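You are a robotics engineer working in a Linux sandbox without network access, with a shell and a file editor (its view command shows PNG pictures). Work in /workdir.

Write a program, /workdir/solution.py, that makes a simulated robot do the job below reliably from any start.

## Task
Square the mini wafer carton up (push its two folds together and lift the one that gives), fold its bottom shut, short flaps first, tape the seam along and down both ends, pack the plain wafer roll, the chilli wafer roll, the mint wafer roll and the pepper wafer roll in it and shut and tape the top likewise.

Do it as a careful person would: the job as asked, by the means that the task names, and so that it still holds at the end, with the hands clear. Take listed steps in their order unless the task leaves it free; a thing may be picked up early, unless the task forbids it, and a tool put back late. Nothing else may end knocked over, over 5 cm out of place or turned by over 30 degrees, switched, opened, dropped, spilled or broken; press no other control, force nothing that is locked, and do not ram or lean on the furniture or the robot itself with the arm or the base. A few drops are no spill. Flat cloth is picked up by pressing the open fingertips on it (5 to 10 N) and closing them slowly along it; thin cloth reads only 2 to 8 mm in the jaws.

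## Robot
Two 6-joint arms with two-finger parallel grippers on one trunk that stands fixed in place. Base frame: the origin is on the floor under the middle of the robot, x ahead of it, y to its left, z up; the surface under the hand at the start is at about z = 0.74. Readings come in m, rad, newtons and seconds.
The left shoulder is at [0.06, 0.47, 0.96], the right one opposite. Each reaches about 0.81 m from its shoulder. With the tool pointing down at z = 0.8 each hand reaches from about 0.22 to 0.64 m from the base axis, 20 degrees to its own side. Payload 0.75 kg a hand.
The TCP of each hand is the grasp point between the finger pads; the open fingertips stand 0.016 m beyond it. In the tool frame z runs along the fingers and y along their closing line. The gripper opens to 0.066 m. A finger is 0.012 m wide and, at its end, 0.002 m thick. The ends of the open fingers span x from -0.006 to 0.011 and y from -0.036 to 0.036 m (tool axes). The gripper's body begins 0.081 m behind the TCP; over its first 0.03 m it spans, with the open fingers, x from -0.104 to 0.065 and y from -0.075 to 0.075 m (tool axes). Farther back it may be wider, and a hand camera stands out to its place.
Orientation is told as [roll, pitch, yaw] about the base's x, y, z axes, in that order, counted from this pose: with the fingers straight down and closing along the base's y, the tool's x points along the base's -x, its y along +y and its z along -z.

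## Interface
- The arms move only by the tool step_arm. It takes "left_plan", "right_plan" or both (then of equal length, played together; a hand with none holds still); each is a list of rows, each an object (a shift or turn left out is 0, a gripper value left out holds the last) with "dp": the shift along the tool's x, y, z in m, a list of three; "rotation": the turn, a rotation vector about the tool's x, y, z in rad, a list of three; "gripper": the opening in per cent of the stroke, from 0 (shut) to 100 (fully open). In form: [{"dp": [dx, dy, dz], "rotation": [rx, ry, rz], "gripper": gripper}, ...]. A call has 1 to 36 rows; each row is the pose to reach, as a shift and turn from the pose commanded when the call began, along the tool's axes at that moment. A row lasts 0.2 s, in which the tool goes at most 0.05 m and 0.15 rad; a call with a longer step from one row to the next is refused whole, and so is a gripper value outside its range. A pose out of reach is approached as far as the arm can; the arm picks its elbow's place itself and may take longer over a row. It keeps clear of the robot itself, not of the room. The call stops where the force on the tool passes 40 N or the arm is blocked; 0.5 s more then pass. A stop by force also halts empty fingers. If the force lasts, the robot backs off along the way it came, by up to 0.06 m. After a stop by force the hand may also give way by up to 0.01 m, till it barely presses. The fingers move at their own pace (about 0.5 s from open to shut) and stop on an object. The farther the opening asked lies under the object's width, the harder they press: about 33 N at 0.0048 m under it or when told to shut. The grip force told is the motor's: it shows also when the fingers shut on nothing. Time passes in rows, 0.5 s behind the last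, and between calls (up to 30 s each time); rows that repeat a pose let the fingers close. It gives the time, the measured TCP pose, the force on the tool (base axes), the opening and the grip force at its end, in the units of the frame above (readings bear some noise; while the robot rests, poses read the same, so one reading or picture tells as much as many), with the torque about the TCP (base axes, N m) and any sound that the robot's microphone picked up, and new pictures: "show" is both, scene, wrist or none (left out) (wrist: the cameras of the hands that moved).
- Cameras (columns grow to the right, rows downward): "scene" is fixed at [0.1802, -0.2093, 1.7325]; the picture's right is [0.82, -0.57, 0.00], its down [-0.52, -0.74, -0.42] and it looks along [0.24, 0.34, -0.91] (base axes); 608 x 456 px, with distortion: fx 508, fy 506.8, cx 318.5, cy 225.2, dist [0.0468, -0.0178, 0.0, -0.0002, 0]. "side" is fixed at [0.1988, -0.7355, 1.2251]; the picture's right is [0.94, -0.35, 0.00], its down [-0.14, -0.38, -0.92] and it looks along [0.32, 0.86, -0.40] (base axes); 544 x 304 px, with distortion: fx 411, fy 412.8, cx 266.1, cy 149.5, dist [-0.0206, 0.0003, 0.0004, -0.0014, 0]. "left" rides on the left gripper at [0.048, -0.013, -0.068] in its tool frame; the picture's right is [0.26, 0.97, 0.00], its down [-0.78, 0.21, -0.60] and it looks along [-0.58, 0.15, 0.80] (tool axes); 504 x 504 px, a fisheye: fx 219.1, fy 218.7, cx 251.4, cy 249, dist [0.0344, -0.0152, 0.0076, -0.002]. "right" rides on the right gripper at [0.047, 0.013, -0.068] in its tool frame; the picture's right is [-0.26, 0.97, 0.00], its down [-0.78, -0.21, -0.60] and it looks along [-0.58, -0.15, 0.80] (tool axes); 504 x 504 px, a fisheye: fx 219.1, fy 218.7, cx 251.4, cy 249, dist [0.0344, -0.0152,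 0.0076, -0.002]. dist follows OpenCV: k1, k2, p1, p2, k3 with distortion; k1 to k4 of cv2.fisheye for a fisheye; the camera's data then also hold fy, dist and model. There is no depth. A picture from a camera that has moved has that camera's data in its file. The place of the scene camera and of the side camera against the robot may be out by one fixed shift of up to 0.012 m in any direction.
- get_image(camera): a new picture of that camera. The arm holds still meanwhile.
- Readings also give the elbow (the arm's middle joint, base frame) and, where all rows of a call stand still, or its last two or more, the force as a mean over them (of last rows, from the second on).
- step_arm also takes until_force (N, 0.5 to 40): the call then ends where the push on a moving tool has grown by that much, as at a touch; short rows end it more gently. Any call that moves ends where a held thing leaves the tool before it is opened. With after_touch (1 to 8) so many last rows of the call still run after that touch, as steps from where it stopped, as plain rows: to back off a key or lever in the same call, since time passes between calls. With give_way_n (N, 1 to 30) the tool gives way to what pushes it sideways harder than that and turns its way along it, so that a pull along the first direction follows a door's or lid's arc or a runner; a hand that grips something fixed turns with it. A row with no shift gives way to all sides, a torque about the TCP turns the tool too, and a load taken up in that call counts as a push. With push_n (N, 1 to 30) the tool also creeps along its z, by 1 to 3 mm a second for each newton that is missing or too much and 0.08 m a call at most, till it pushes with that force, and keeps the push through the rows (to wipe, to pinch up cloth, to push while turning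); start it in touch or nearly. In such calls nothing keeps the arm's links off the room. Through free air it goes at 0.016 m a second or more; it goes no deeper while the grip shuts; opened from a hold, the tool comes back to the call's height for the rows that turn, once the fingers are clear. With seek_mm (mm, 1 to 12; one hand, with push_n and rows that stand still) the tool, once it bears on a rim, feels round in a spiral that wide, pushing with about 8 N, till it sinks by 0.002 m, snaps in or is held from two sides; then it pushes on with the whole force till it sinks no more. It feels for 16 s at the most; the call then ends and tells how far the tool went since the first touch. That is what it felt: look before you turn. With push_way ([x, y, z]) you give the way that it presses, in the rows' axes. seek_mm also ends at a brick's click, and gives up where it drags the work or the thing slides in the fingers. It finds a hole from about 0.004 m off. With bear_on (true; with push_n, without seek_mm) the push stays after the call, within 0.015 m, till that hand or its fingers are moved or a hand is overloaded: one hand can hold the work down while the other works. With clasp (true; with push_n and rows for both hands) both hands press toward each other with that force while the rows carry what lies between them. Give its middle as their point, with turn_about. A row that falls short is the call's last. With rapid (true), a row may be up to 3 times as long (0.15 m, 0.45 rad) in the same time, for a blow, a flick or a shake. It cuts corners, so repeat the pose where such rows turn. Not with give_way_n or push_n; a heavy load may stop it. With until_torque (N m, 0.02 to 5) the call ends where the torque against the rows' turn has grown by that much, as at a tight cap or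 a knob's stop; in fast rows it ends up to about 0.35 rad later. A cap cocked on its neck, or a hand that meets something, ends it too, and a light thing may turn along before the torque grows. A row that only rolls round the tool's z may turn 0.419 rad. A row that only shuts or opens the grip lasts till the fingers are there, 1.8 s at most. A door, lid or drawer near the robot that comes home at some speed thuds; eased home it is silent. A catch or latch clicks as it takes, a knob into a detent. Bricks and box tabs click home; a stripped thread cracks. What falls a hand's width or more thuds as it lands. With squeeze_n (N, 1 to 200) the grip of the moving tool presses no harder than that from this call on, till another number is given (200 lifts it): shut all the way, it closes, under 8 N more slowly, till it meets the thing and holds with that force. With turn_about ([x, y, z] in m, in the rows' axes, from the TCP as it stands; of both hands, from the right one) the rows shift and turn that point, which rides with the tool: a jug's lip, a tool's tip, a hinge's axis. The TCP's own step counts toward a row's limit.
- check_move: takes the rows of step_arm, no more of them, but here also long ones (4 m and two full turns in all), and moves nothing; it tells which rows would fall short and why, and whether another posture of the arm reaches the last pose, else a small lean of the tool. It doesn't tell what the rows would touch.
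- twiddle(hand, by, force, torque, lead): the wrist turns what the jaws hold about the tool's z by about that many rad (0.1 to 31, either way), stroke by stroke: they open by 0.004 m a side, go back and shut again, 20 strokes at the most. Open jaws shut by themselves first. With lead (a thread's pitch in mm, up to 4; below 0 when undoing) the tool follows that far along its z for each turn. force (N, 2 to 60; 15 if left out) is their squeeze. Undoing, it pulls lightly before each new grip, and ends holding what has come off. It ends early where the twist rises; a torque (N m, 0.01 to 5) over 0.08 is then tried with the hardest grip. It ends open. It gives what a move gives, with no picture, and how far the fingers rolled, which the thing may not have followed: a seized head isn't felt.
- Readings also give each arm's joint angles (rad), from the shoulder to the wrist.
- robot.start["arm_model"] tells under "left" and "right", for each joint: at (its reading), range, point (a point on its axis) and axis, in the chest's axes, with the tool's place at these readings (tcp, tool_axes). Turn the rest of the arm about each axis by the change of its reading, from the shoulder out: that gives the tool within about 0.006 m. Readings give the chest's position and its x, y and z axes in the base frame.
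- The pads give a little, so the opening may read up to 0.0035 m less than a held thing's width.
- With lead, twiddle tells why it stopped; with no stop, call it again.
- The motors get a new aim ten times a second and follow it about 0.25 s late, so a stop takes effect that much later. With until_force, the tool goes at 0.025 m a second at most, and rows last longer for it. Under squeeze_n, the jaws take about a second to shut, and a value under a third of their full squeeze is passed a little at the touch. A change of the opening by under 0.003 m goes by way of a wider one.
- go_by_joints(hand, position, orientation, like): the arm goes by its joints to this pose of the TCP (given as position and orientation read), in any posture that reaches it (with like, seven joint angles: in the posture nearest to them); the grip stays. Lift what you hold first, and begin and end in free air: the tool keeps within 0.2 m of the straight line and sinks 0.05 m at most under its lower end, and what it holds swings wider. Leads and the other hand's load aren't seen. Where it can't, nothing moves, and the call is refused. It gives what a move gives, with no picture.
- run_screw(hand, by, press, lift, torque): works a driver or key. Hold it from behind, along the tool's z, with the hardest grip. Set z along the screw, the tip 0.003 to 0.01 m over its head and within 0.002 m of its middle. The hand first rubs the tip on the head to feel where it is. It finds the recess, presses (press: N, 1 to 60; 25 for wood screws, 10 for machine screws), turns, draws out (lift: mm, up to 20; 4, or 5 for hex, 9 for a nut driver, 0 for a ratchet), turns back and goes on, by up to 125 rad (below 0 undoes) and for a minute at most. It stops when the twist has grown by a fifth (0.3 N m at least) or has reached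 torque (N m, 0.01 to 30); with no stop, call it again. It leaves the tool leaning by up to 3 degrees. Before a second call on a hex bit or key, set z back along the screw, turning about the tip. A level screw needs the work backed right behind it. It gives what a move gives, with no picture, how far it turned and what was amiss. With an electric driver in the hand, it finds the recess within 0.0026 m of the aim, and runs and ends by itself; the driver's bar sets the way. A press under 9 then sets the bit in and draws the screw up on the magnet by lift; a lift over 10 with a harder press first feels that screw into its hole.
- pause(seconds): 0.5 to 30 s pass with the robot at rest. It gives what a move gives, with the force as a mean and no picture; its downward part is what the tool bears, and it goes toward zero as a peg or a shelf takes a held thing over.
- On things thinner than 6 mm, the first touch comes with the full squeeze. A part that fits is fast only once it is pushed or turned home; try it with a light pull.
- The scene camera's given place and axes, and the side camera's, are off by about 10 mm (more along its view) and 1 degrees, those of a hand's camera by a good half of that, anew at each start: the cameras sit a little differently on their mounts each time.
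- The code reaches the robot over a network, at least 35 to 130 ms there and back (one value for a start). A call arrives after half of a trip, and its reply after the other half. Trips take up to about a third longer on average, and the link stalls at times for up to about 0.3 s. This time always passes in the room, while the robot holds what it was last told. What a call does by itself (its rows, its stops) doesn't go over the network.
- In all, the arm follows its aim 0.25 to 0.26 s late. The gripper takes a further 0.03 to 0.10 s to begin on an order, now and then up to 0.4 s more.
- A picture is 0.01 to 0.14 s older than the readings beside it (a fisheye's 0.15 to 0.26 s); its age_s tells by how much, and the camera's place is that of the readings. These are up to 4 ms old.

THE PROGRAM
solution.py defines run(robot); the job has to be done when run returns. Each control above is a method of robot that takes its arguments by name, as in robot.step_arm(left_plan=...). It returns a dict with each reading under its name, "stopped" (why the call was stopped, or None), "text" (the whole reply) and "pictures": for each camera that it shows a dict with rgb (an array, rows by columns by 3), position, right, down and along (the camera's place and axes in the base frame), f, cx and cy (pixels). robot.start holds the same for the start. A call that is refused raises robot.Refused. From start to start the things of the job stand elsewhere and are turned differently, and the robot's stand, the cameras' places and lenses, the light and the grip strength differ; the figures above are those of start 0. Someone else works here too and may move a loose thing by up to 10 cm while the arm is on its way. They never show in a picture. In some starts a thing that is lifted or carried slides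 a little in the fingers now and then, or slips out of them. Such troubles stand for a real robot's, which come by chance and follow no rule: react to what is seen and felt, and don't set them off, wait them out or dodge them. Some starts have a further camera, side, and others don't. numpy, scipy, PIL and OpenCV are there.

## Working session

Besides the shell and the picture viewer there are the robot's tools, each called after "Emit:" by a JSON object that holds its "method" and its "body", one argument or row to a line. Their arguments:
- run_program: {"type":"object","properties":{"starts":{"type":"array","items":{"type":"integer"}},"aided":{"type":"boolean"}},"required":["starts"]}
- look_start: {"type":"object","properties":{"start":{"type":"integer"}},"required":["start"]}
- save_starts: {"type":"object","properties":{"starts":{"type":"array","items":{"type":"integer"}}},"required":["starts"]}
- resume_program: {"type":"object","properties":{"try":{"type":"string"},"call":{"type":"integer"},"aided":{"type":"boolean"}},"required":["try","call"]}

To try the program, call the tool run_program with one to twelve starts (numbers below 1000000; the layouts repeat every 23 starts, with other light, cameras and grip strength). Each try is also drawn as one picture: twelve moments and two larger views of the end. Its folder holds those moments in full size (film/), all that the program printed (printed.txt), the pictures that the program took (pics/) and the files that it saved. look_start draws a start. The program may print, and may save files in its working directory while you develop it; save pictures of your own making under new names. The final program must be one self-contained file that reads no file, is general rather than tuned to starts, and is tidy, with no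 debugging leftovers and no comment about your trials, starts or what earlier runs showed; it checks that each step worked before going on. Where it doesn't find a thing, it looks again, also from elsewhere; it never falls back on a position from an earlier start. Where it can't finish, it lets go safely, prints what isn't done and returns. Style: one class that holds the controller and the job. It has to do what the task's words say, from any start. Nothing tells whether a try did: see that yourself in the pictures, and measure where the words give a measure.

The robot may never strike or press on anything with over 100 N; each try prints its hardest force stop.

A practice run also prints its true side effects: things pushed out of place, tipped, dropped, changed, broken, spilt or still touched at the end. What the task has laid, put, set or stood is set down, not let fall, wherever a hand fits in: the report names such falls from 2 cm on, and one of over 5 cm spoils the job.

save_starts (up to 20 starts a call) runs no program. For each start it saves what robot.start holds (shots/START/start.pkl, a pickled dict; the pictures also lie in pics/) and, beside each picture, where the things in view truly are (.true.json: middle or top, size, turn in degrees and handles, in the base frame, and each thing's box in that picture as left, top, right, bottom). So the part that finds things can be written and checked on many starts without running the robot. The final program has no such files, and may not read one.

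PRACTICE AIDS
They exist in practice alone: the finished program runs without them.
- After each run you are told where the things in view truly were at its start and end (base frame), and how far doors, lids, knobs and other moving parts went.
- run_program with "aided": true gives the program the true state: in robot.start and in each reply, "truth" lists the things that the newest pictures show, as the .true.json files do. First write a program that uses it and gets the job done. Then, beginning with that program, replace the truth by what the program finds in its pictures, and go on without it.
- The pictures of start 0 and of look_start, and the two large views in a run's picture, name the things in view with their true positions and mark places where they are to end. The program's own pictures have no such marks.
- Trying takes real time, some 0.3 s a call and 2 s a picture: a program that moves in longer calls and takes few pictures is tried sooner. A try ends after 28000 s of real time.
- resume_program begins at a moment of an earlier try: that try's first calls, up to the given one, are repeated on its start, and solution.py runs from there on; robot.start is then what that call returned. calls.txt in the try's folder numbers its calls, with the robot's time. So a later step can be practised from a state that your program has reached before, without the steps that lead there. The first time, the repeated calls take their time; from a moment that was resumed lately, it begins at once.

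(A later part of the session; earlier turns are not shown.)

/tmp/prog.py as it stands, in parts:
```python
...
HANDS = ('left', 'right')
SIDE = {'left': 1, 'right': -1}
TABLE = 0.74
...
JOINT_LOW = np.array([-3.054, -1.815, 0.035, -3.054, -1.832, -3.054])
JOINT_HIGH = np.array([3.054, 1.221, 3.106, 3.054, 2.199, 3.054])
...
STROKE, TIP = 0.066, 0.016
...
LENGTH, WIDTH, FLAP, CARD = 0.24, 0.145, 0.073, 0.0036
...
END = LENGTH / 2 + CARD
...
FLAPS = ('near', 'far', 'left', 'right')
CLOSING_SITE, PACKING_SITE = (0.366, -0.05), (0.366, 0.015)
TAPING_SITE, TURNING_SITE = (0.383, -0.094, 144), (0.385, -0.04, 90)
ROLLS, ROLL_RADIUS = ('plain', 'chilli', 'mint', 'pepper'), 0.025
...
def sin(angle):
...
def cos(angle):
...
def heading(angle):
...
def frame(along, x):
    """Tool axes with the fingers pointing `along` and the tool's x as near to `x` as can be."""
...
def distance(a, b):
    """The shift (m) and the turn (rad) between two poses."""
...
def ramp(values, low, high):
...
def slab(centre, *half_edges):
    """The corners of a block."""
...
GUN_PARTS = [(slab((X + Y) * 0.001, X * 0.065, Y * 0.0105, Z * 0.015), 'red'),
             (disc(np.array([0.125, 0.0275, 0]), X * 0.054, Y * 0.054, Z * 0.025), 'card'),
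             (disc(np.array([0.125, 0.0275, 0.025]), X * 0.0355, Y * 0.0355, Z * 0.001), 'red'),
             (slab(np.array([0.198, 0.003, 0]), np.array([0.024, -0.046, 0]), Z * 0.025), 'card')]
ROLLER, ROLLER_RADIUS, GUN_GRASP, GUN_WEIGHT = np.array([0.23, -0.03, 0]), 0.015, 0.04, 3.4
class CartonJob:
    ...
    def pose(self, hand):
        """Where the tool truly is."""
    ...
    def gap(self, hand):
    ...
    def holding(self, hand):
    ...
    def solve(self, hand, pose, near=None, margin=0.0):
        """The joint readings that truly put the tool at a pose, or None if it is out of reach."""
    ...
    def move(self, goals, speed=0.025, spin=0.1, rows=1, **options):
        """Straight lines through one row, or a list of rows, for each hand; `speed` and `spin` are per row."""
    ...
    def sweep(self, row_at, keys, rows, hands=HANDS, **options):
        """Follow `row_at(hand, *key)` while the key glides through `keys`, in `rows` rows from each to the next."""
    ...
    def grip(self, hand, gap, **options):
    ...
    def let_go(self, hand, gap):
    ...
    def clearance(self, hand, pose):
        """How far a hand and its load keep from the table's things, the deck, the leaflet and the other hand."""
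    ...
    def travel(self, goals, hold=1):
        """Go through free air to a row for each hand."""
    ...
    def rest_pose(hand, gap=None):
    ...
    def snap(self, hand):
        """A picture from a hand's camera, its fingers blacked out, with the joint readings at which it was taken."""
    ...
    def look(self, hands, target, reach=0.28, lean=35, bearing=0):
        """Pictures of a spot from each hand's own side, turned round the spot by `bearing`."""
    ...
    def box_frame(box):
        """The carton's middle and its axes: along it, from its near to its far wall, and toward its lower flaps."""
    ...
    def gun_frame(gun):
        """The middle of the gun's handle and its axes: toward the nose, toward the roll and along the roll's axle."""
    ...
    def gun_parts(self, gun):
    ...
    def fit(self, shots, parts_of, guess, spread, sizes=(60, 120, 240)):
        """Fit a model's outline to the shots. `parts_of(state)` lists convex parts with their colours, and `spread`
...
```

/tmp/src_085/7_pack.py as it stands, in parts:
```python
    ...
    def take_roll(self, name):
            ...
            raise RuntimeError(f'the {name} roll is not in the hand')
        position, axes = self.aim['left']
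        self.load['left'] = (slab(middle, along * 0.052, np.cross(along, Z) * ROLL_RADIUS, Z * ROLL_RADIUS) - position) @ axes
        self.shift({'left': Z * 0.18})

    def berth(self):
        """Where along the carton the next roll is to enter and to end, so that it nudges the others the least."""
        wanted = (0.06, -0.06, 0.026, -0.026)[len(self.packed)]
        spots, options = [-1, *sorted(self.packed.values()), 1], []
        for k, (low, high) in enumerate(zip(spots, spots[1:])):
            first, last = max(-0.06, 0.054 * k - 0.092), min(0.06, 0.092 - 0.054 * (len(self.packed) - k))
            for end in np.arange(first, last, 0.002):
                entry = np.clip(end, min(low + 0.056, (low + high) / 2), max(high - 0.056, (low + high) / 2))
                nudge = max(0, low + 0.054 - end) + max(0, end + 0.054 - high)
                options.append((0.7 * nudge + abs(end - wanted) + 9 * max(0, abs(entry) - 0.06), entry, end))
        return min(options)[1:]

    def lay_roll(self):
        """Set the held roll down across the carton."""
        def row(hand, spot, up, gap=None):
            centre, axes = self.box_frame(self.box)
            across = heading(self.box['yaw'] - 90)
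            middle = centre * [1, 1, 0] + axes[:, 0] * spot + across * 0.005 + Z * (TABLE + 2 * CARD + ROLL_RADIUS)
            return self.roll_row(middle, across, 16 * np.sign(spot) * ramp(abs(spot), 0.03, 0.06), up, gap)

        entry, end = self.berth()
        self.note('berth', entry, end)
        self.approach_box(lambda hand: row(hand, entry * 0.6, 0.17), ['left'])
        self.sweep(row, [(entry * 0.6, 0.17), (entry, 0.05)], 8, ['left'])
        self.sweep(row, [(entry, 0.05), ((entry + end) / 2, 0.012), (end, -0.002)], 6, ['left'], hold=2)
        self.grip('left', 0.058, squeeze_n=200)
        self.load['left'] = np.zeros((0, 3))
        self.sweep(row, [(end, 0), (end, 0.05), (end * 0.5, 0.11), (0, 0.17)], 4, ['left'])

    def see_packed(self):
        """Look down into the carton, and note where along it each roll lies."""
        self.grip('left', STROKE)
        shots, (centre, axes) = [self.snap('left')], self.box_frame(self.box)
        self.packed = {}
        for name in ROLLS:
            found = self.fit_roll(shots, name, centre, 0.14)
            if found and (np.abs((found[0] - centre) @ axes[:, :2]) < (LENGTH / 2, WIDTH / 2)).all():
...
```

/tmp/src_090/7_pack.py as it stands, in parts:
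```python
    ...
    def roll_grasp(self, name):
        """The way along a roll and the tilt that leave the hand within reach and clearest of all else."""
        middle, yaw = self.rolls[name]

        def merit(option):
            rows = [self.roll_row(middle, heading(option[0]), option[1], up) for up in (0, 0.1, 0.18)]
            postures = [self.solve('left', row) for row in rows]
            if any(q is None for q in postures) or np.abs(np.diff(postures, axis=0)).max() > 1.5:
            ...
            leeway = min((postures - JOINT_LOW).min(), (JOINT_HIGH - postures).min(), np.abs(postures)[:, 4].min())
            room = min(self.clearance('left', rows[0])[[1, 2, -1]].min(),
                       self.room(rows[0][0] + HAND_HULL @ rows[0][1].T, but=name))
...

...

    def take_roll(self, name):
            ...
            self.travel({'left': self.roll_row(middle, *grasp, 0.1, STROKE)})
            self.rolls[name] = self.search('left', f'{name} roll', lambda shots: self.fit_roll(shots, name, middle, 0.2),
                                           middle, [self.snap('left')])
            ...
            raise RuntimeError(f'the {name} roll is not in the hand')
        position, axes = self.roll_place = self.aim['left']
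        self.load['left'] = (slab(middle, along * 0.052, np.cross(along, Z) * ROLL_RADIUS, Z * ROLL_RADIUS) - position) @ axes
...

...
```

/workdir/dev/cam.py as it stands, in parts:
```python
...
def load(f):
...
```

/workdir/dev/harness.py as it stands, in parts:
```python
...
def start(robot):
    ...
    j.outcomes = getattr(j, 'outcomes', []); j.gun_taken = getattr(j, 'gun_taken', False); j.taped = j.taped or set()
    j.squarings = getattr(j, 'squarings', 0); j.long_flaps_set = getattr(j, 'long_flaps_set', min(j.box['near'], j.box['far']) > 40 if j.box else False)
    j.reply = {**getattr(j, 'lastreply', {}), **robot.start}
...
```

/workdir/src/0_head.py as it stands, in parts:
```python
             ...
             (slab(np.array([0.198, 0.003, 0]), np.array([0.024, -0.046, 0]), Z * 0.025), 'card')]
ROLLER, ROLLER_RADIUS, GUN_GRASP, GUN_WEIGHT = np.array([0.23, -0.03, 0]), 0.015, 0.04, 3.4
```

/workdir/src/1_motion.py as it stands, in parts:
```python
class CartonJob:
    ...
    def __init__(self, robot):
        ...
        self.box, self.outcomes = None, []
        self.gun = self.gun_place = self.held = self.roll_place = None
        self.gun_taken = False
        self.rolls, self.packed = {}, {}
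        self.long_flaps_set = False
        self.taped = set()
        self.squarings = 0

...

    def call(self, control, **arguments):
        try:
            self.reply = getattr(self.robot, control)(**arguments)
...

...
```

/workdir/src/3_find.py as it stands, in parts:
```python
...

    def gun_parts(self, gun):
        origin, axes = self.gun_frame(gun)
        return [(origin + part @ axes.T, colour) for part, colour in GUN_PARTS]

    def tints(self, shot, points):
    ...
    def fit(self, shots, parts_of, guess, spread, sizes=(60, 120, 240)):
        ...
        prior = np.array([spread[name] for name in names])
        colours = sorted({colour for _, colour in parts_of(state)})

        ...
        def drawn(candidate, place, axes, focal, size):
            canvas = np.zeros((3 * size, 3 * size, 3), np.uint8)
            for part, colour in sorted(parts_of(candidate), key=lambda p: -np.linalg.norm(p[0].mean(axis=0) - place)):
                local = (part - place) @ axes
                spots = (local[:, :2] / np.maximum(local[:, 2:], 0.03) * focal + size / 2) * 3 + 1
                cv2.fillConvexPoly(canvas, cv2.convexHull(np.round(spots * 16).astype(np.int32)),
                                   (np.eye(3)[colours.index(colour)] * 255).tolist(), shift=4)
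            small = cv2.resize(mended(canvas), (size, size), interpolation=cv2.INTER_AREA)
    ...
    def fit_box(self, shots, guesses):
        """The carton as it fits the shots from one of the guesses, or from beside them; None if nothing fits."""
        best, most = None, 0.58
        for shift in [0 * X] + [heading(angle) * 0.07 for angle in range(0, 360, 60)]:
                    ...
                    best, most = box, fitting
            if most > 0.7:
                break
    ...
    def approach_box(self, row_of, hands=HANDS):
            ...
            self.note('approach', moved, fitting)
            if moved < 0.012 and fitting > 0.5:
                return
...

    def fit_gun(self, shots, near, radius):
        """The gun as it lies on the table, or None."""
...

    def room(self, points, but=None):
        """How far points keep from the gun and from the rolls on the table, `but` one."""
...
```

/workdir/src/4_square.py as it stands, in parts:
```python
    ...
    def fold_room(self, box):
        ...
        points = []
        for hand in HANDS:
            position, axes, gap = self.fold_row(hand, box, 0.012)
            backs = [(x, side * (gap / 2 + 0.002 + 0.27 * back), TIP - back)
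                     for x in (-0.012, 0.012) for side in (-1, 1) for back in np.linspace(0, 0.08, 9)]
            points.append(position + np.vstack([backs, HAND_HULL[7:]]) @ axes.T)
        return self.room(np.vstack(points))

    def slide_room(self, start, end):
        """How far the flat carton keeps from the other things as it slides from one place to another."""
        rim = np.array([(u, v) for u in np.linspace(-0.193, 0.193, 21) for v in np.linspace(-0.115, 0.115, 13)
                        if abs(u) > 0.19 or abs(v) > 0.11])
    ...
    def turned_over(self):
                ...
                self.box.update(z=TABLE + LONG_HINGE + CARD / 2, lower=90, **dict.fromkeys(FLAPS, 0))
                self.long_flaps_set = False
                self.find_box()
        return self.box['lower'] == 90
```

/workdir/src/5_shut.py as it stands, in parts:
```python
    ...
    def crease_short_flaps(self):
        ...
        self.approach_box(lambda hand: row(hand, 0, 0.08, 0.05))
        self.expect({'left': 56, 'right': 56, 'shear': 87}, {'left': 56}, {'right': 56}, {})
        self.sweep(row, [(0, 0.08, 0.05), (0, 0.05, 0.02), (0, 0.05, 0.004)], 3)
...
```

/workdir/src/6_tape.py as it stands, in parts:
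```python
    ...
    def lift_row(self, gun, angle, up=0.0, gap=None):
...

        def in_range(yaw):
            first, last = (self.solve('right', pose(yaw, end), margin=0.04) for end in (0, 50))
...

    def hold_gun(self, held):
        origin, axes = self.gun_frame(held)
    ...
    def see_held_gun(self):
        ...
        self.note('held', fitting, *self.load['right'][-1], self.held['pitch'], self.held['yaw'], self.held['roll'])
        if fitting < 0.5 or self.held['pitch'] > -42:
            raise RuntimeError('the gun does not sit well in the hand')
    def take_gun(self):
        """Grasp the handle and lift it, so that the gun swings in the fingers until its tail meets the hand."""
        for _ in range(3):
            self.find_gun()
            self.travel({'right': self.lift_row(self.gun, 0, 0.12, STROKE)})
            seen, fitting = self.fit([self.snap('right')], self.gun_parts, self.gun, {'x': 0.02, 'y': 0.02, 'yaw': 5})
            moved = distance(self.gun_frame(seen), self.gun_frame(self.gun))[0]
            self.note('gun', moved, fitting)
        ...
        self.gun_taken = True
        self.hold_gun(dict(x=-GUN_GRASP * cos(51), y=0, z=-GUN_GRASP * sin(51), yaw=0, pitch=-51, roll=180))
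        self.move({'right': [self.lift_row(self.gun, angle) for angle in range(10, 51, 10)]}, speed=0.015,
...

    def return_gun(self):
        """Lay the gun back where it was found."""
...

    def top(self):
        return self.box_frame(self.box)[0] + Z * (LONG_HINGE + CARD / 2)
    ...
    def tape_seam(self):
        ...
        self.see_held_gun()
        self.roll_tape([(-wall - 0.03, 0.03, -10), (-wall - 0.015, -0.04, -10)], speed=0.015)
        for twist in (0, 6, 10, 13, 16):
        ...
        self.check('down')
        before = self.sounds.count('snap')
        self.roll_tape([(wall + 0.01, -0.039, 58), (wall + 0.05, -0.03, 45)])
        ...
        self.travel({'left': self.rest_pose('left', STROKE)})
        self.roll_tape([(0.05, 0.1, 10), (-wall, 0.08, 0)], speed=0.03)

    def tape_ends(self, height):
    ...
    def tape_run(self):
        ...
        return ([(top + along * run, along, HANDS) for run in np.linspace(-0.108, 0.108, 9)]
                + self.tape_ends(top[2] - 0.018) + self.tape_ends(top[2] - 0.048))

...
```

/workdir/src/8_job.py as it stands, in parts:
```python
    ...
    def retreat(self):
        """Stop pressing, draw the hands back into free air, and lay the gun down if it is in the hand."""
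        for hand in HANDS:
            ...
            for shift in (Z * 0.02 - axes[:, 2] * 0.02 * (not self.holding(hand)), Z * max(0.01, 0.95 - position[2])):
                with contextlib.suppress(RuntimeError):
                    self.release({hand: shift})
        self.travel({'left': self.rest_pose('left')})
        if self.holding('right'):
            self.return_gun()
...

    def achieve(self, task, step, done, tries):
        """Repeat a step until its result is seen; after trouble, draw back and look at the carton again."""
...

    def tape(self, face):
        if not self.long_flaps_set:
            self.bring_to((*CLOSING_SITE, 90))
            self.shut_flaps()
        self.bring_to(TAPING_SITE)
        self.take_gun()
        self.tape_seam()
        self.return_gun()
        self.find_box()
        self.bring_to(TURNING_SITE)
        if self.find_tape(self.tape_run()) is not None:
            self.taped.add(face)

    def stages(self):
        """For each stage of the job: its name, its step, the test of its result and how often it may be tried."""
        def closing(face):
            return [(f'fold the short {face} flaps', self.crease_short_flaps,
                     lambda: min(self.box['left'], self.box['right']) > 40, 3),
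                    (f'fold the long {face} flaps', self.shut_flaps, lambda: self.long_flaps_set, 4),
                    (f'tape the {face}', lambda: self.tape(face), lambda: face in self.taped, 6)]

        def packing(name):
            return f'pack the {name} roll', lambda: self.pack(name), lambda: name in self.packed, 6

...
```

View /tmp/a.png

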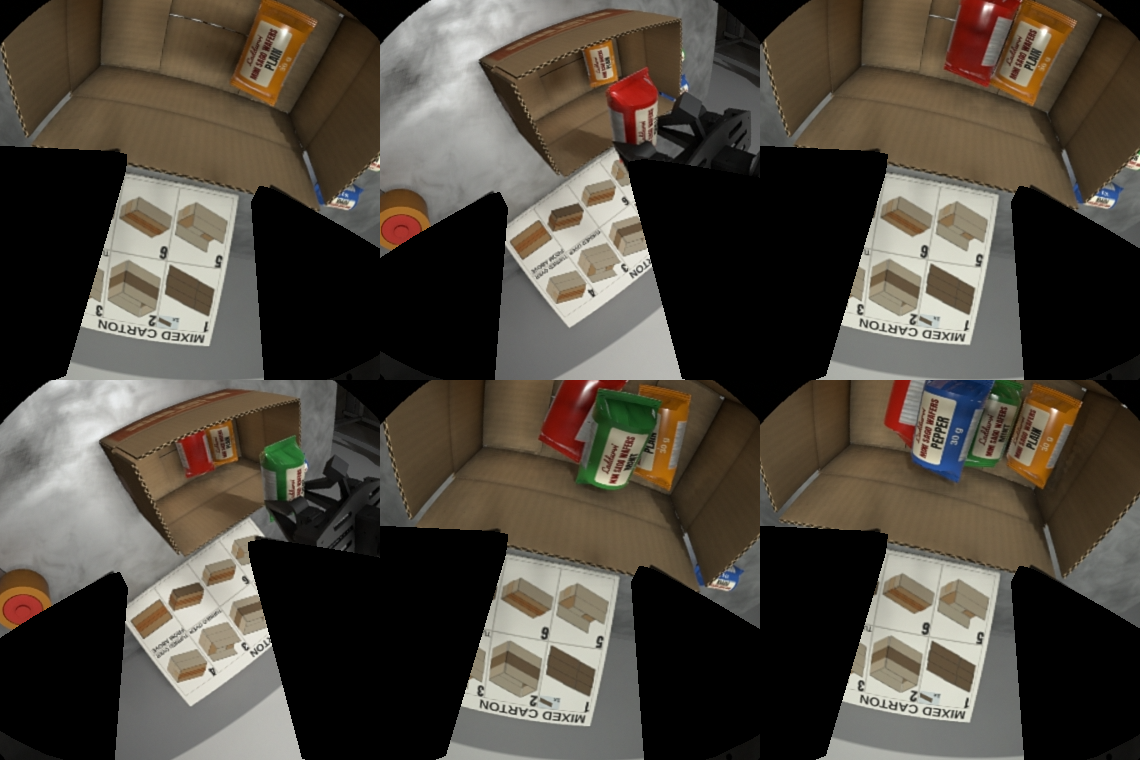

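```bash
cd /workdir; cat > /tmp/e.py <<'EOF'
from sub import *
# ---- vision
sub('''        colours = sorted({colour for _, colour in parts_of(state)})''','''        colours = sorted({colour for _, colour in parts_of(state) if colour})''')
sub('''            for part, colour in sorted(parts_of(candidate), key=lambda p: -np.linalg.norm(p[0].mean(axis=0) - place)):''',
'''            for part, colour in sorted(parts_of(candidate),
                                       key=lambda p: -np.linalg.norm(p[0].mean(axis=0) - place) if p[1] else 0):''')
sub('''(np.eye(3)[colours.index(colour)] * 255).tolist(), shift=4)''','''[255 * (colour == other) for other in colours], shift=4)''')
sub('''        best, most = None, 0.58''','''        best, most = None, 0.74''')
sub('''            if most > 0.7:''','''            if most > 0.82:''')
sub('''            if moved < 0.012 and fitting > 0.5:''','''            if moved < 0.013 and fitting > 0.7:''')
sub('''    def gun_parts(self, gun):
        origin, axes = self.gun_frame(gun)
        return [(origin + part @ axes.T, colour) for part, colour in GUN_PARTS]
''','''    def gun_parts(self, gun, parts=GUN_PARTS):
        origin, axes = self.gun_frame(gun)
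        return [(origin + part @ axes.T, colour) for part, colour in parts]

    def lying_gun(self, gun):
        return self.gun_parts(gun, GUN_PARTS + GUN_BACK if gun['roll'] else GUN_PARTS)
''')
sub('''ROLLER, ROLLER_RADIUS, GUN_GRASP''','''# Seen from its other side, it also shows the hub's back and a grey plate.
GUN_BACK = [(GUN_PARTS[2][0] * [1, 1, -1], 'red'),
            (np.array([(x, y, -0.028) for x, y in ((0.049, 0.039), (0.154, 0.039), (0.234, -0.027), (0.229, -0.038),
                                                   (0.049, -0.016))]), None)]
ROLLER, ROLLER_RADIUS, GUN_GRASP''')
span('''    def fit_gun(self''','''    def room(self''','''    def fit_gun(self, shots, near):
        """The gun as it lies on the table, either side up, or None."""
        handle = self.patch(shots, 'red', (0.126, 0.033), np.array([*near[:2], TABLE + 0.035]), 0.33)
        if not handle:
            return None
        (x, y, _), yaw = handle
        spread = {'x': 0.02, 'y': 0.02, 'yaw': 8}
        guesses = [dict(x=x, y=y, z=TABLE + z, yaw=(yaw + back + 180) % 360 - 180, pitch=pitch, roll=roll)
                   for back in (0, 180) for z, pitch, roll in ((0.029, 0, 0), (0.021, -4, 180))]
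        guess = max((self.fit(shots, self.lying_gun, guess, spread, (60, 120)) for guess in guesses), key=lambda f: f[1])[0]
        gun, fitting = self.fit(shots, self.lying_gun, guess, spread, (240,))
        self.note('fit_gun', fitting, gun['x'], gun['y'], gun['yaw'], gun['roll'])
        return gun if fitting > 0.75 else None

    def fit_roll(self, shots, name, near, radius=0.3):
        return self.patch(shots, name, (0.102, 0.052), np.array([*near[:2], TABLE + ROLL_RADIUS]), radius)

    def search(self, hand, name, finder, near, shots=()):
        """What `finder(shots, spot)` finds in the given shots or, failing that, in new ones from round a spot."""
        found, inward = shots and finder(shots, near), -Y * SIDE[hand]
        for shift in (0 * X, X * 0.08, -X * 0.08, inward * 0.13, -inward * 0.1, X * 0.17, -X * 0.15, inward * 0.26):
            found = found or finder(self.look([hand], near + shift, 0.33 if shift.any() else 0.25, 10), near + shift)
        if not found:
            raise RuntimeError(f'the {name} is nowhere to be seen')
        return found

    def find_roll(self, name, near, shots):
        self.rolls[name] = self.search('left', f'{name} roll', lambda s, spot: self.fit_roll(s, name, spot), near, shots)

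    def survey(self, shots):
        """Find the flat carton, the gun and the rolls."""
        middle, right, left = (np.array([0.42, y, TABLE + 0.012]) for y in (0, -0.36, 0.3))
        label, yaw = self.search('right', 'carton', lambda s, spot: self.patch(s, 'label', (0.235, 0.07), spot, 0.33),
                                 middle, shots)
        x, y, _ = label + heading(yaw) * WIDTH / 2
        self.box = dict(x=x, y=y, z=TABLE, yaw=yaw, roll=0, shear=2, lower=0, **dict.fromkeys(FLAPS, 0))
        self.gun = self.gun_place = self.search('right', 'tape gun', self.fit_gun, right, shots)
        for name in ROLLS:
            self.find_roll(name, left, shots)
        self.find_box()

''')
sub("""{'left': 56, 'right': 56, 'shear': 87}""","""{'left': 56, 'right': 56, 'shear': max(self.box['shear'], 87)}""")
# ---- motion
sub('''    def call(self, control, **arguments):
        try:''','''    def leeway(self, hand, rows):
        """How far the joints keep from their limits through some rows; minus infinity where the arm can't follow."""
        postures = [self.solve(hand, row) for row in rows]
        if any(q is None for q in postures) or np.abs(np.diff(postures, axis=0)).max() > 1.5:
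            return -np.inf
        return min((postures - JOINT_LOW).min(), (JOINT_HIGH - postures).min(), np.abs(postures)[:, 4].min())

    def call(self, control, **arguments):
        try:''')
sub('''        self.gun = self.gun_place = self.held = self.roll_place = None
        self.gun_taken = False
''','''        self.put_down = {}
        self.gun = self.gun_place = self.held = None
        self.gun_taken = self.strip_laid = False
''')
sub('''        self.long_flaps_set = False
        self.taped = set()''','''        self.long_flaps_set = False
        self.taped = set() ''')
sub('''self.taped = set() ''','''self.taped = set()''')
# ---- gun
span('''        def in_range(yaw):''','''    def hold_gun''','''        yaw = next((yaw for yaw in gun['yaw'] - np.arange(30)
                    if self.leeway('right', [pose(yaw, 0), pose(yaw, 50)]) > 0.04), gun['yaw'])
        return *pose(yaw, angle), gap

    def find_gun(self):
        """Look for the gun. Where someone else has moved it, that is its place from now on."""
        origin, axes = self.gun_frame(self.gun)
        self.gun = self.search('right', 'tape gun', self.fit_gun, origin + axes[:, 0] * 0.05)
        if not self.gun_taken and self.gun_astray(0.025):
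            self.gun_place = self.gun

    def gun_astray(self, limit):
        return np.abs(self.lying_gun(self.gun)[0][0] - self.lying_gun(self.gun_place)[0][0]).max() > limit

    def grasp_gun(self, row, squeeze):
        """Shut the right hand on the handle at a row, having seen from above that the gun still lies there."""
        position, axes, _ = row
        self.travel({'right': (position + Z * 0.12, axes, STROKE)})
        seen, fitting = self.fit([self.snap('right')], self.lying_gun, self.gun, {'x': 0.02, 'y': 0.02, 'yaw': 5})
        moved = distance(self.gun_frame(seen), self.gun_frame(self.gun))[0]
        self.note('gun', moved, fitting)
        if fitting < 0.7 or moved > 0.01:
            raise RuntimeError('the gun has moved')
        self.move({'right': (position + Z * 0.06, axes, None)})
        self.move({'right': row}, speed=0.01, hold=2, until_force=14)
        self.grip('right', 0, squeeze_n=squeeze)
        if not 0.016 < self.gap('right') < 0.03:
            self.let_go('right', STROKE)
            raise RuntimeError('the handle is not between the fingers')
        self.gun_taken = True

    def lay_gun(self, rows):
        """Lay the held gun in its place along some rows."""
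        self.travel({'right': (rows[0][0] + Z * 0.07, *rows[0][1:])})
        self.move({'right': rows}, speed=0.012, push={'right': 0 * Z}, hold=2)
        self.let_go('right', 0.05)
        self.gun, self.gun_taken = self.gun_place, False
        self.shift({'right': Z * 0.14})

    def recover_gun(self):
        """Take a dropped gun up by its tail, let it hang, and lay it in its place again, the right side up."""
        def row(gun, way, angle, lean=0):
            (origin, axes), ahead = self.gun_frame(gun), heading(gun['yaw'])
            return (origin - axes[:, 0] * 0.038 + (ahead * (1 - cos(angle)) + Z * sin(angle)) * 0.28,
                    frame(ahead * sin(lean) - Z * cos(lean), ahead * way), None)

        def arcs(way):
            return ([row(self.gun, way, angle) for angle in range(0, 71, 10)],
                    [row(self.gun_place, -way if self.gun['roll'] else way, angle, min(32, angle * 0.55))
                     for angle in range(80, -1, -10)])

        self.find_gun()
        if not self.gun['roll'] and not self.gun_astray(0.03):
            self.gun_taken = False
            return
        up, down = max(map(arcs, (1, -1)), key=lambda pair: min(self.leeway('right', arc) for arc in pair))
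        self.grasp_gun(up[0], 12)
        self.load['right'] = slab(Z * 0.15, X * 0.05, Y * 0.06, Z * 0.13)
        self.put_down['right'] = 'lay_gun', down
        self.move({'right': up}, speed=0.015, push={'right': Z * GUN_WEIGHT})
        self.shift({'right': Z * 0.08}, speed=0.01, hold=4)
        self.check('hanging')
        self.grip('right', 0, squeeze_n=200)
        self.lay_gun(down)

''')
span('''        for _ in range(3):
            self.find_gun()''','''        self.hold_gun(dict(x=-GUN_GRASP''','''        self.find_gun()
        self.put_down['right'] = 'lay_gun', [self.lift_row(self.gun_place, angle) for angle in range(50, -1, -10)]
        self.grasp_gun(self.lift_row(self.gun, 0), 18)
''')
span('''    def return_gun(self):''','''    def top(self)''','')
sub('''        if fitting < 0.5 or self.held['pitch'] > -42:''','''        if fitting < 0.7 or self.held['pitch'] > -42:''')
span('''        self.roll_tape([(-wall - 0.03, 0.03, -10)''','''        before = self.sounds.count('snap')''','''        self.roll_tape([(-wall - 0.03, 0.03, -15), (-wall - 0.015, -0.048, -18)], speed=0.015)
        for twist in (0, 6, 10, 13, 16, 19):
            rips = [self.roll_tape([(twist / 5000 - wall, -0.048, -18, twist)], ahead * 5, 0.004)]
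            if rips[0]:
                break
        self.check('first')
        rips += [self.roll_tape([(twist / 5000 - wall, -0.008, -18, twist)], ahead * 5, 0.005)]
        self.check('up')
        rips += [self.roll_tape([(-wall - 0.012, 0.03, -8), (0.008 - END, 0.028, 8)], speed=0.006)]
        if not sum(rips):
            raise RuntimeError('the tape does not take on the first end')
        self.see_held_gun()
        rips += [self.roll_tape([(0.008 - END, ROLLER_RADIUS, 8)], -Z * 6, 0.004)]
        rips += [self.roll_tape([(-0.015, ROLLER_RADIUS, 3)], -Z * 6)]
        self.check('half')
        self.hold_edge()
        rips += [self.roll_tape([(0.03, ROLLER_RADIUS, 11), (END - 0.003, ROLLER_RADIUS, 14)], -Z * 6)]
        self.check('top')
        rips += [self.roll_tape([(END + 0.005, 0.027, 20), (wall + 0.008, 0.02, 55, 0, 4), (wall + 0.012, -0.01, 64, 0, 5)])]
        for depth in (0.007, 0.012, 0.017, 0.022, 0.027):
            rips += [self.roll_tape([(wall - depth, -0.01, 64, 2 - 300 * depth, 5)], -ahead * 5, 0.004)]
            if rips[-1]:
                break
        self.check('last')
        rips += [self.roll_tape([(wall - depth - 0.004, up, 64, 1 - 300 * depth, 5) for up in (-0.017, -0.038)],
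                                -ahead * 5, 0.004)]
        self.strip_laid = sum(rips[-2:]) > 0
        self.check('down')
''')
sub('''        self.roll_tape([(0.05, 0.1, 10), (-wall, 0.08, 0)], speed=0.03)
''','''        self.roll_tape([(0.05, 0.08, 10), (-wall, 0.07, 0)], speed=0.03)
''')
# ---- packing
span('''            postures = [self.solve('left', row) for row in rows]''','''            room = min(self.clearance('left', rows[0])''','''            leeway = self.leeway('left', rows)
''')
span('''            self.rolls[name] = self.search('left', f'{name} roll', lambda shots: self.fit_roll(shots, name, middle, 0.2)''','''            middle, yaw = self.rolls[name]
            along''','''            self.find_roll(name, middle, [self.snap('left')])
''')
span('''        position, axes = self.roll_place = self.aim['left']''',None,'''        position, axes = self.aim['left']
        self.load['left'] = (slab(middle, along * 0.052, np.cross(along, Z) * ROLL_RADIUS, Z * ROLL_RADIUS) - position) @ axes
        self.put_down['left'] = 'return_roll', (position, axes)
        self.shift({'left': Z * 0.18})

    def return_roll(self, pose):
        """Set the held roll down where it was taken."""
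        self.travel({'left': (pose[0] + Z * 0.15, pose[1], None)})
        self.move({'left': (*pose, None)}, speed=0.012, hold=2)
        self.let_go('left', STROKE)
        self.shift({'left': Z * 0.15})

    def berth_row(self, hand, spot, up, gap=None):
        """The hand round a roll that lies across the carton, `spot` along it. It tilts so as to clear the end flaps."""
        centre, axes = self.box_frame(self.box)
        across = heading(self.box['yaw'] - 90)
        middle = centre * [1, 1, 0] + axes[:, 0] * spot + across * 0.005 + Z * (TABLE + 2 * CARD + ROLL_RADIUS)
        return self.roll_row(middle, across, 16 * np.sign(spot) * ramp(abs(spot), 0.03, 0.06), up, gap)

    def berth(self):
        """The spot along the carton that is farthest from the packed rolls, and how far it is from them."""
        spots = np.linspace(0.06, -0.06, 61)
        room = [min((abs(spot - other) for other in self.packed.values()), default=1) for spot in spots]
        return spots[np.argmax(room)], max(room)

    def make_room(self):
        """Put the shut fingers between two packed rolls and open them, so that the rolls go to the carton's ends."""
        spots = sorted(self.packed.values())
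        entry, end = min((((low + high) / 2, ROLL_RADIUS * (2 * k + 2 - len(spots)))
                          for k, (low, high) in enumerate(zip(spots, spots[1:]))), key=lambda way: abs(way[0] - way[1]))
        entry = np.clip(entry, -0.06, 0.06)
        self.note('room', entry, end)
        self.sweep(self.berth_row, [(0, 0.17, 0), (entry * 0.6, 0.14, 0), (entry, 0.05, 0)], 4, ['left'])
        self.sweep(self.berth_row, [(entry, 0.05, 0), (entry, 0.002, 0), (end, 0.002, 0.02), (end, 0.002, STROKE)], 7,
                   ['left'], hold=3)
        self.sweep(self.berth_row, [(end, 0.002, 0.05), (end, 0.06, 0.05), (0, 0.17, STROKE)], 4, ['left'])

    def lay_roll(self):
        """Set the held roll down across the carton, and let go only where it has got to the floor."""
        spot = self.berth()[0]
        self.note('berth', *self.berth())
        self.approach_box(lambda hand: self.berth_row(hand, spot * 0.6, 0.17), ['left'])
        self.sweep(self.berth_row, [(spot * 0.6, 0.17), (spot, 0.05), (spot, -0.002)], 8, ['left'], hold=2)
        landed = self.pose('left')[0][2] - self.aim['left'][0][2] < 0.014
        if landed:
            self.let_go('left', 0.058)
        self.shift({'left': Z * 0.045 - heading(self.box['yaw']) * spot * 0.2 * landed}, speed=0.008)
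        self.move({'left': [self.berth_row('left', spot * 0.5, 0.11), self.berth_row('left', 0, 0.17)]}, speed=0.015)
        if not landed:
            raise RuntimeError('the roll does not get down to the floor')

    def see_packed(self):
        """Look down into the carton, and note where along it each roll lies."""
        self.travel({'left': self.berth_row('left', 0, 0.17, STROKE)}, hold=3)
        shots, (centre, axes) = [self.snap('left')], self.box_frame(self.box)
        self.packed = {}
        for name in ROLLS:
            found = self.fit_roll(shots, name, centre, 0.14)
            if found and (np.abs((found[0] - centre) @ axes[:, :2]) < (LENGTH / 2, WIDTH / 2)).all():
                self.packed[name] = float((found[0] - centre) @ axes[:, 0])
        self.note('packed', *self.packed.values())
        return self.packed

    def pack(self, name):
        for _ in range(2):
            if self.berth()[1] < 0.056:
                self.approach_box(lambda hand: self.berth_row(hand, 0, 0.17, STROKE), ['left'])
                self.make_room()
                self.see_packed()
        self.take_roll(name)
        self.lay_roll()
        self.find_box(['right'])
''')
# ---- job
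span('''        self.travel({'left': self.rest_pose('left')})
        if self.holding('right'):''','''    def achieve''','''        for hand in HANDS:
            if self.holding(hand):
                self.set_down(hand)
            self.travel({hand: self.rest_pose(hand, STROKE)})

    def set_down(self, hand):
        method, way = self.put_down[hand]
        getattr(self, method)(way)

''')
sub('''draw the hands back into free air, and lay the gun down if it is in the hand."""''','''draw the hands back into free air, and put back what they hold."""''')
span('''    def tape(self, face):''','''    def stages(self)''','''    def tape(self, face):
        """Lay a strip of tape, unless one still waits to be looked at, and look at it."""
        if self.gun_taken:
            self.recover_gun()
        if not self.strip_laid:
            if not self.long_flaps_set:
                self.bring_to((*CLOSING_SITE, 90))
                self.shut_flaps()
            self.bring_to(TAPING_SITE)
            self.take_gun()
            self.tape_seam()
            self.set_down('right')
            self.find_box()
        if self.strip_laid:
            self.bring_to(TURNING_SITE)
            if self.find_tape(self.tape_run()) is not None:
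                self.taped.add(face)
            self.strip_laid = False

''')
sub('''lambda: face in self.taped, 6)]''','''lambda: face in self.taped, 8)]''')
sub('''lambda: name in self.packed, 6''','''lambda: name in self.see_packed(), 6''')
sub('''        with contextlib.suppress(RuntimeError):
            if self.holding('left'):
                self.return_roll()
''','')
sub('''self.tape_ends(top[2] - 0.018) + self.tape_ends(top[2] - 0.048))''','''self.tape_ends(top[2] - 0.014) + self.tape_ends(top[2] - 0.048))''')
sub('''    j.squarings = ''','''    j.strip_laid = getattr(j, 'strip_laid', False); j.put_down = getattr(j, 'put_down', {})
    j.squarings = ''')
EOF
PYTHONPATH=dev python /tmp/e.py; sed -n '/def roll_grasp/,/def take_roll/p' src/7_pack.py; cat > /tmp/a.py <<'EOF'
import sys; sys.path.insert(0,'/workdir/dev')
from off import *
import time
for r,st,ns,near in (('090_start0',178,[178],(.35,-.36)),('090_start0',180,[180],(.43,-.36)),('090_start0',182,[182],(.27,-.36)),('090_start0',186,[186],(.2,-.36)),('090_start0',124,[124],(.35,-.36)),('090_start6',124,[124],(.45,-.36)),('090_start5',164,[164],(.35,-.36))):
    j=J(r,st); j.note=lambda *a: print(r,ns,*[round(float(v),3) for v in a[1:]]); t=time.time()
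    g=j.fit_gun([shot(r,n) for n in ns],np.array(near)); print('  ',g is not None,shot(r,ns[0])['T'].get('red tape gun',{}).get('handles'),round(time.time()-t,1))
for r in ('090_start0','090_start3','090_start5','090_start6','064_start1','064_start4','063_start2','063_start8','087_start9','085_start9'):
    try: j=J(r,38); ns=shotlist(r)[:14]; assert ns[0]<10
    except Exception as e: continue
    j.note=lambda *a: print(r,*[round(float(v),3) for v in a[1:]]); t=time.time(); old=j.gun
    g=j.fit_gun([shot(r,n) for n in ns],np.array([.42,-.36])); print('  ',g is not None,old and fmt([old['x'],old['y'],old['yaw']],3),round(time.time()-t,1))
EOF
python /tmp/a.py
```

```text
    def roll_grasp(self, name):
        """The way along a roll and the tilt that leave the hand within reach and clearest of all else."""
        middle, yaw = self.rolls[name]

        def merit(option):
            rows = [self.roll_row(middle, heading(option[0]), option[1], up) for up in (0, 0.1, 0.18)]
            leeway = self.leeway('left', rows)
            room = min(self.clearance('left', rows[0])[[1, 2, -1]].min(),
                       self.room(rows[0][0] + HAND_HULL @ rows[0][1].T, but=name))
            return min(room, 0.012) + 0.02 * min(leeway, 0.45) - 0.0001 * abs(option[1]) + 0.001 * sin(option[0])

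        best = max(((yaw + back, tilt) for back in (0, 180) for tilt in (0, -12, 12, -24, 24)), key=merit)
        if merit(best) == -np.inf:
            raise RuntimeError(f'the {name} roll is out of reach')
        return heading(best[0]), best[1]

    def take_roll(self, name):
   False [[0.489, -0.502, 0.761]] 0.1
090_start0 [180] 0.919 0.477 -0.501 151.238 180.0
   True [[0.489, -0.502, 0.761]] 0.7
090_start0 [182] 0.97 0.477 -0.501 151.536 180.0
   True [[0.489, -0.502, 0.761]] 1.1
   False [[0.489, -0.502, 0.761]] 0.1
090_start0 [124] 0.984 0.294 -0.361 10.504 0.0
   True [[0.295, -0.361, 0.769]] 0.7
090_start6 [124] 0.976 0.401 -0.408 10.266 0.0
   True [[0.395, -0.409, 0.769]] 0.6
090_start5 [164] 0.984 0.297 -0.415 9.65 0.0
   True [[0.295, -0.41, 0.769]] 0.6
090_start0 0.933 0.295 -0.36 10.51 0.0
   True 0.295,-0.360,10.520 8.5
090_start3 0.887 0.35 -0.414 10.62 0.0
   True 0.351,-0.414,10.674 9.4
090_start5 0.871 0.299 -0.412 9.497 0.0
   True 0.299,-0.412,9.555 9.1
090_start6 0.837 0.402 -0.415 10.367 0.0
   True 0.402,-0.415,10.423 9.0
064_start1 0.912 0.346 -0.36 10.303 0.0
   True None 8.4
064_start4 0.873 0.349 -0.41 9.756 0.0
   True None 8.7
085_start9 0.916 0.301 -0.408 11.184 0.0
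   True 0.301,-0.408,11.210 9.3
```

```bash
cd /workdir; ls; wc -l src/*.py; ls runs | tail -20; cat dev/b.py; cat dev/full.py
```

```text
__pycache__
dev
pics
runs
shots
solution.py
src
start0
tmp
  195 src/0_head.py
  225 src/1_motion.py
  194 src/2_vision.py
  264 src/3_find.py
  179 src/4_square.py
  104 src/5_shut.py
  232 src/6_tape.py
  114 src/7_pack.py
  109 src/8_job.py
 1616 total
082_start0
083_start9
084_start5
085_start0
085_start3
085_start5
085_start9
086_start9
087_start9
088_start0
088_start3
088_start5
088_start6
089_start3
090_start0
090_start3
090_start5
090_start6
091_start6
092_start6
#!/usr/bin/env python3
"""b.py exp.py [run_folder_prefix call]: solution.py = src + harness + exp;  b.py: the clean program"""
import sys,glob,base64,zlib,subprocess,os
src=''.join(open(f).read() for f in sorted(glob.glob('/workdir/src/*.py')))
if len(sys.argv)>1:
    blob=''
    if len(sys.argv)>2:
        run=glob.glob(f'/workdir/runs/{sys.argv[2]}*')[0]; blob=base64.b64encode(zlib.compress(open(f'{run}/state_{sys.argv[3]}.pkl','rb').read())).decode(); print(run)
    src+=open('/workdir/dev/harness.py').read()+open(sys.argv[1]).read()+f'\nBLOB={blob!r}\n'
compile(src,'solution.py','exec'); open('/workdir/solution.py','w').write(src); subprocess.run('date')
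def run(robot):
    j=start(robot); j.checking=False
    j.work()
```

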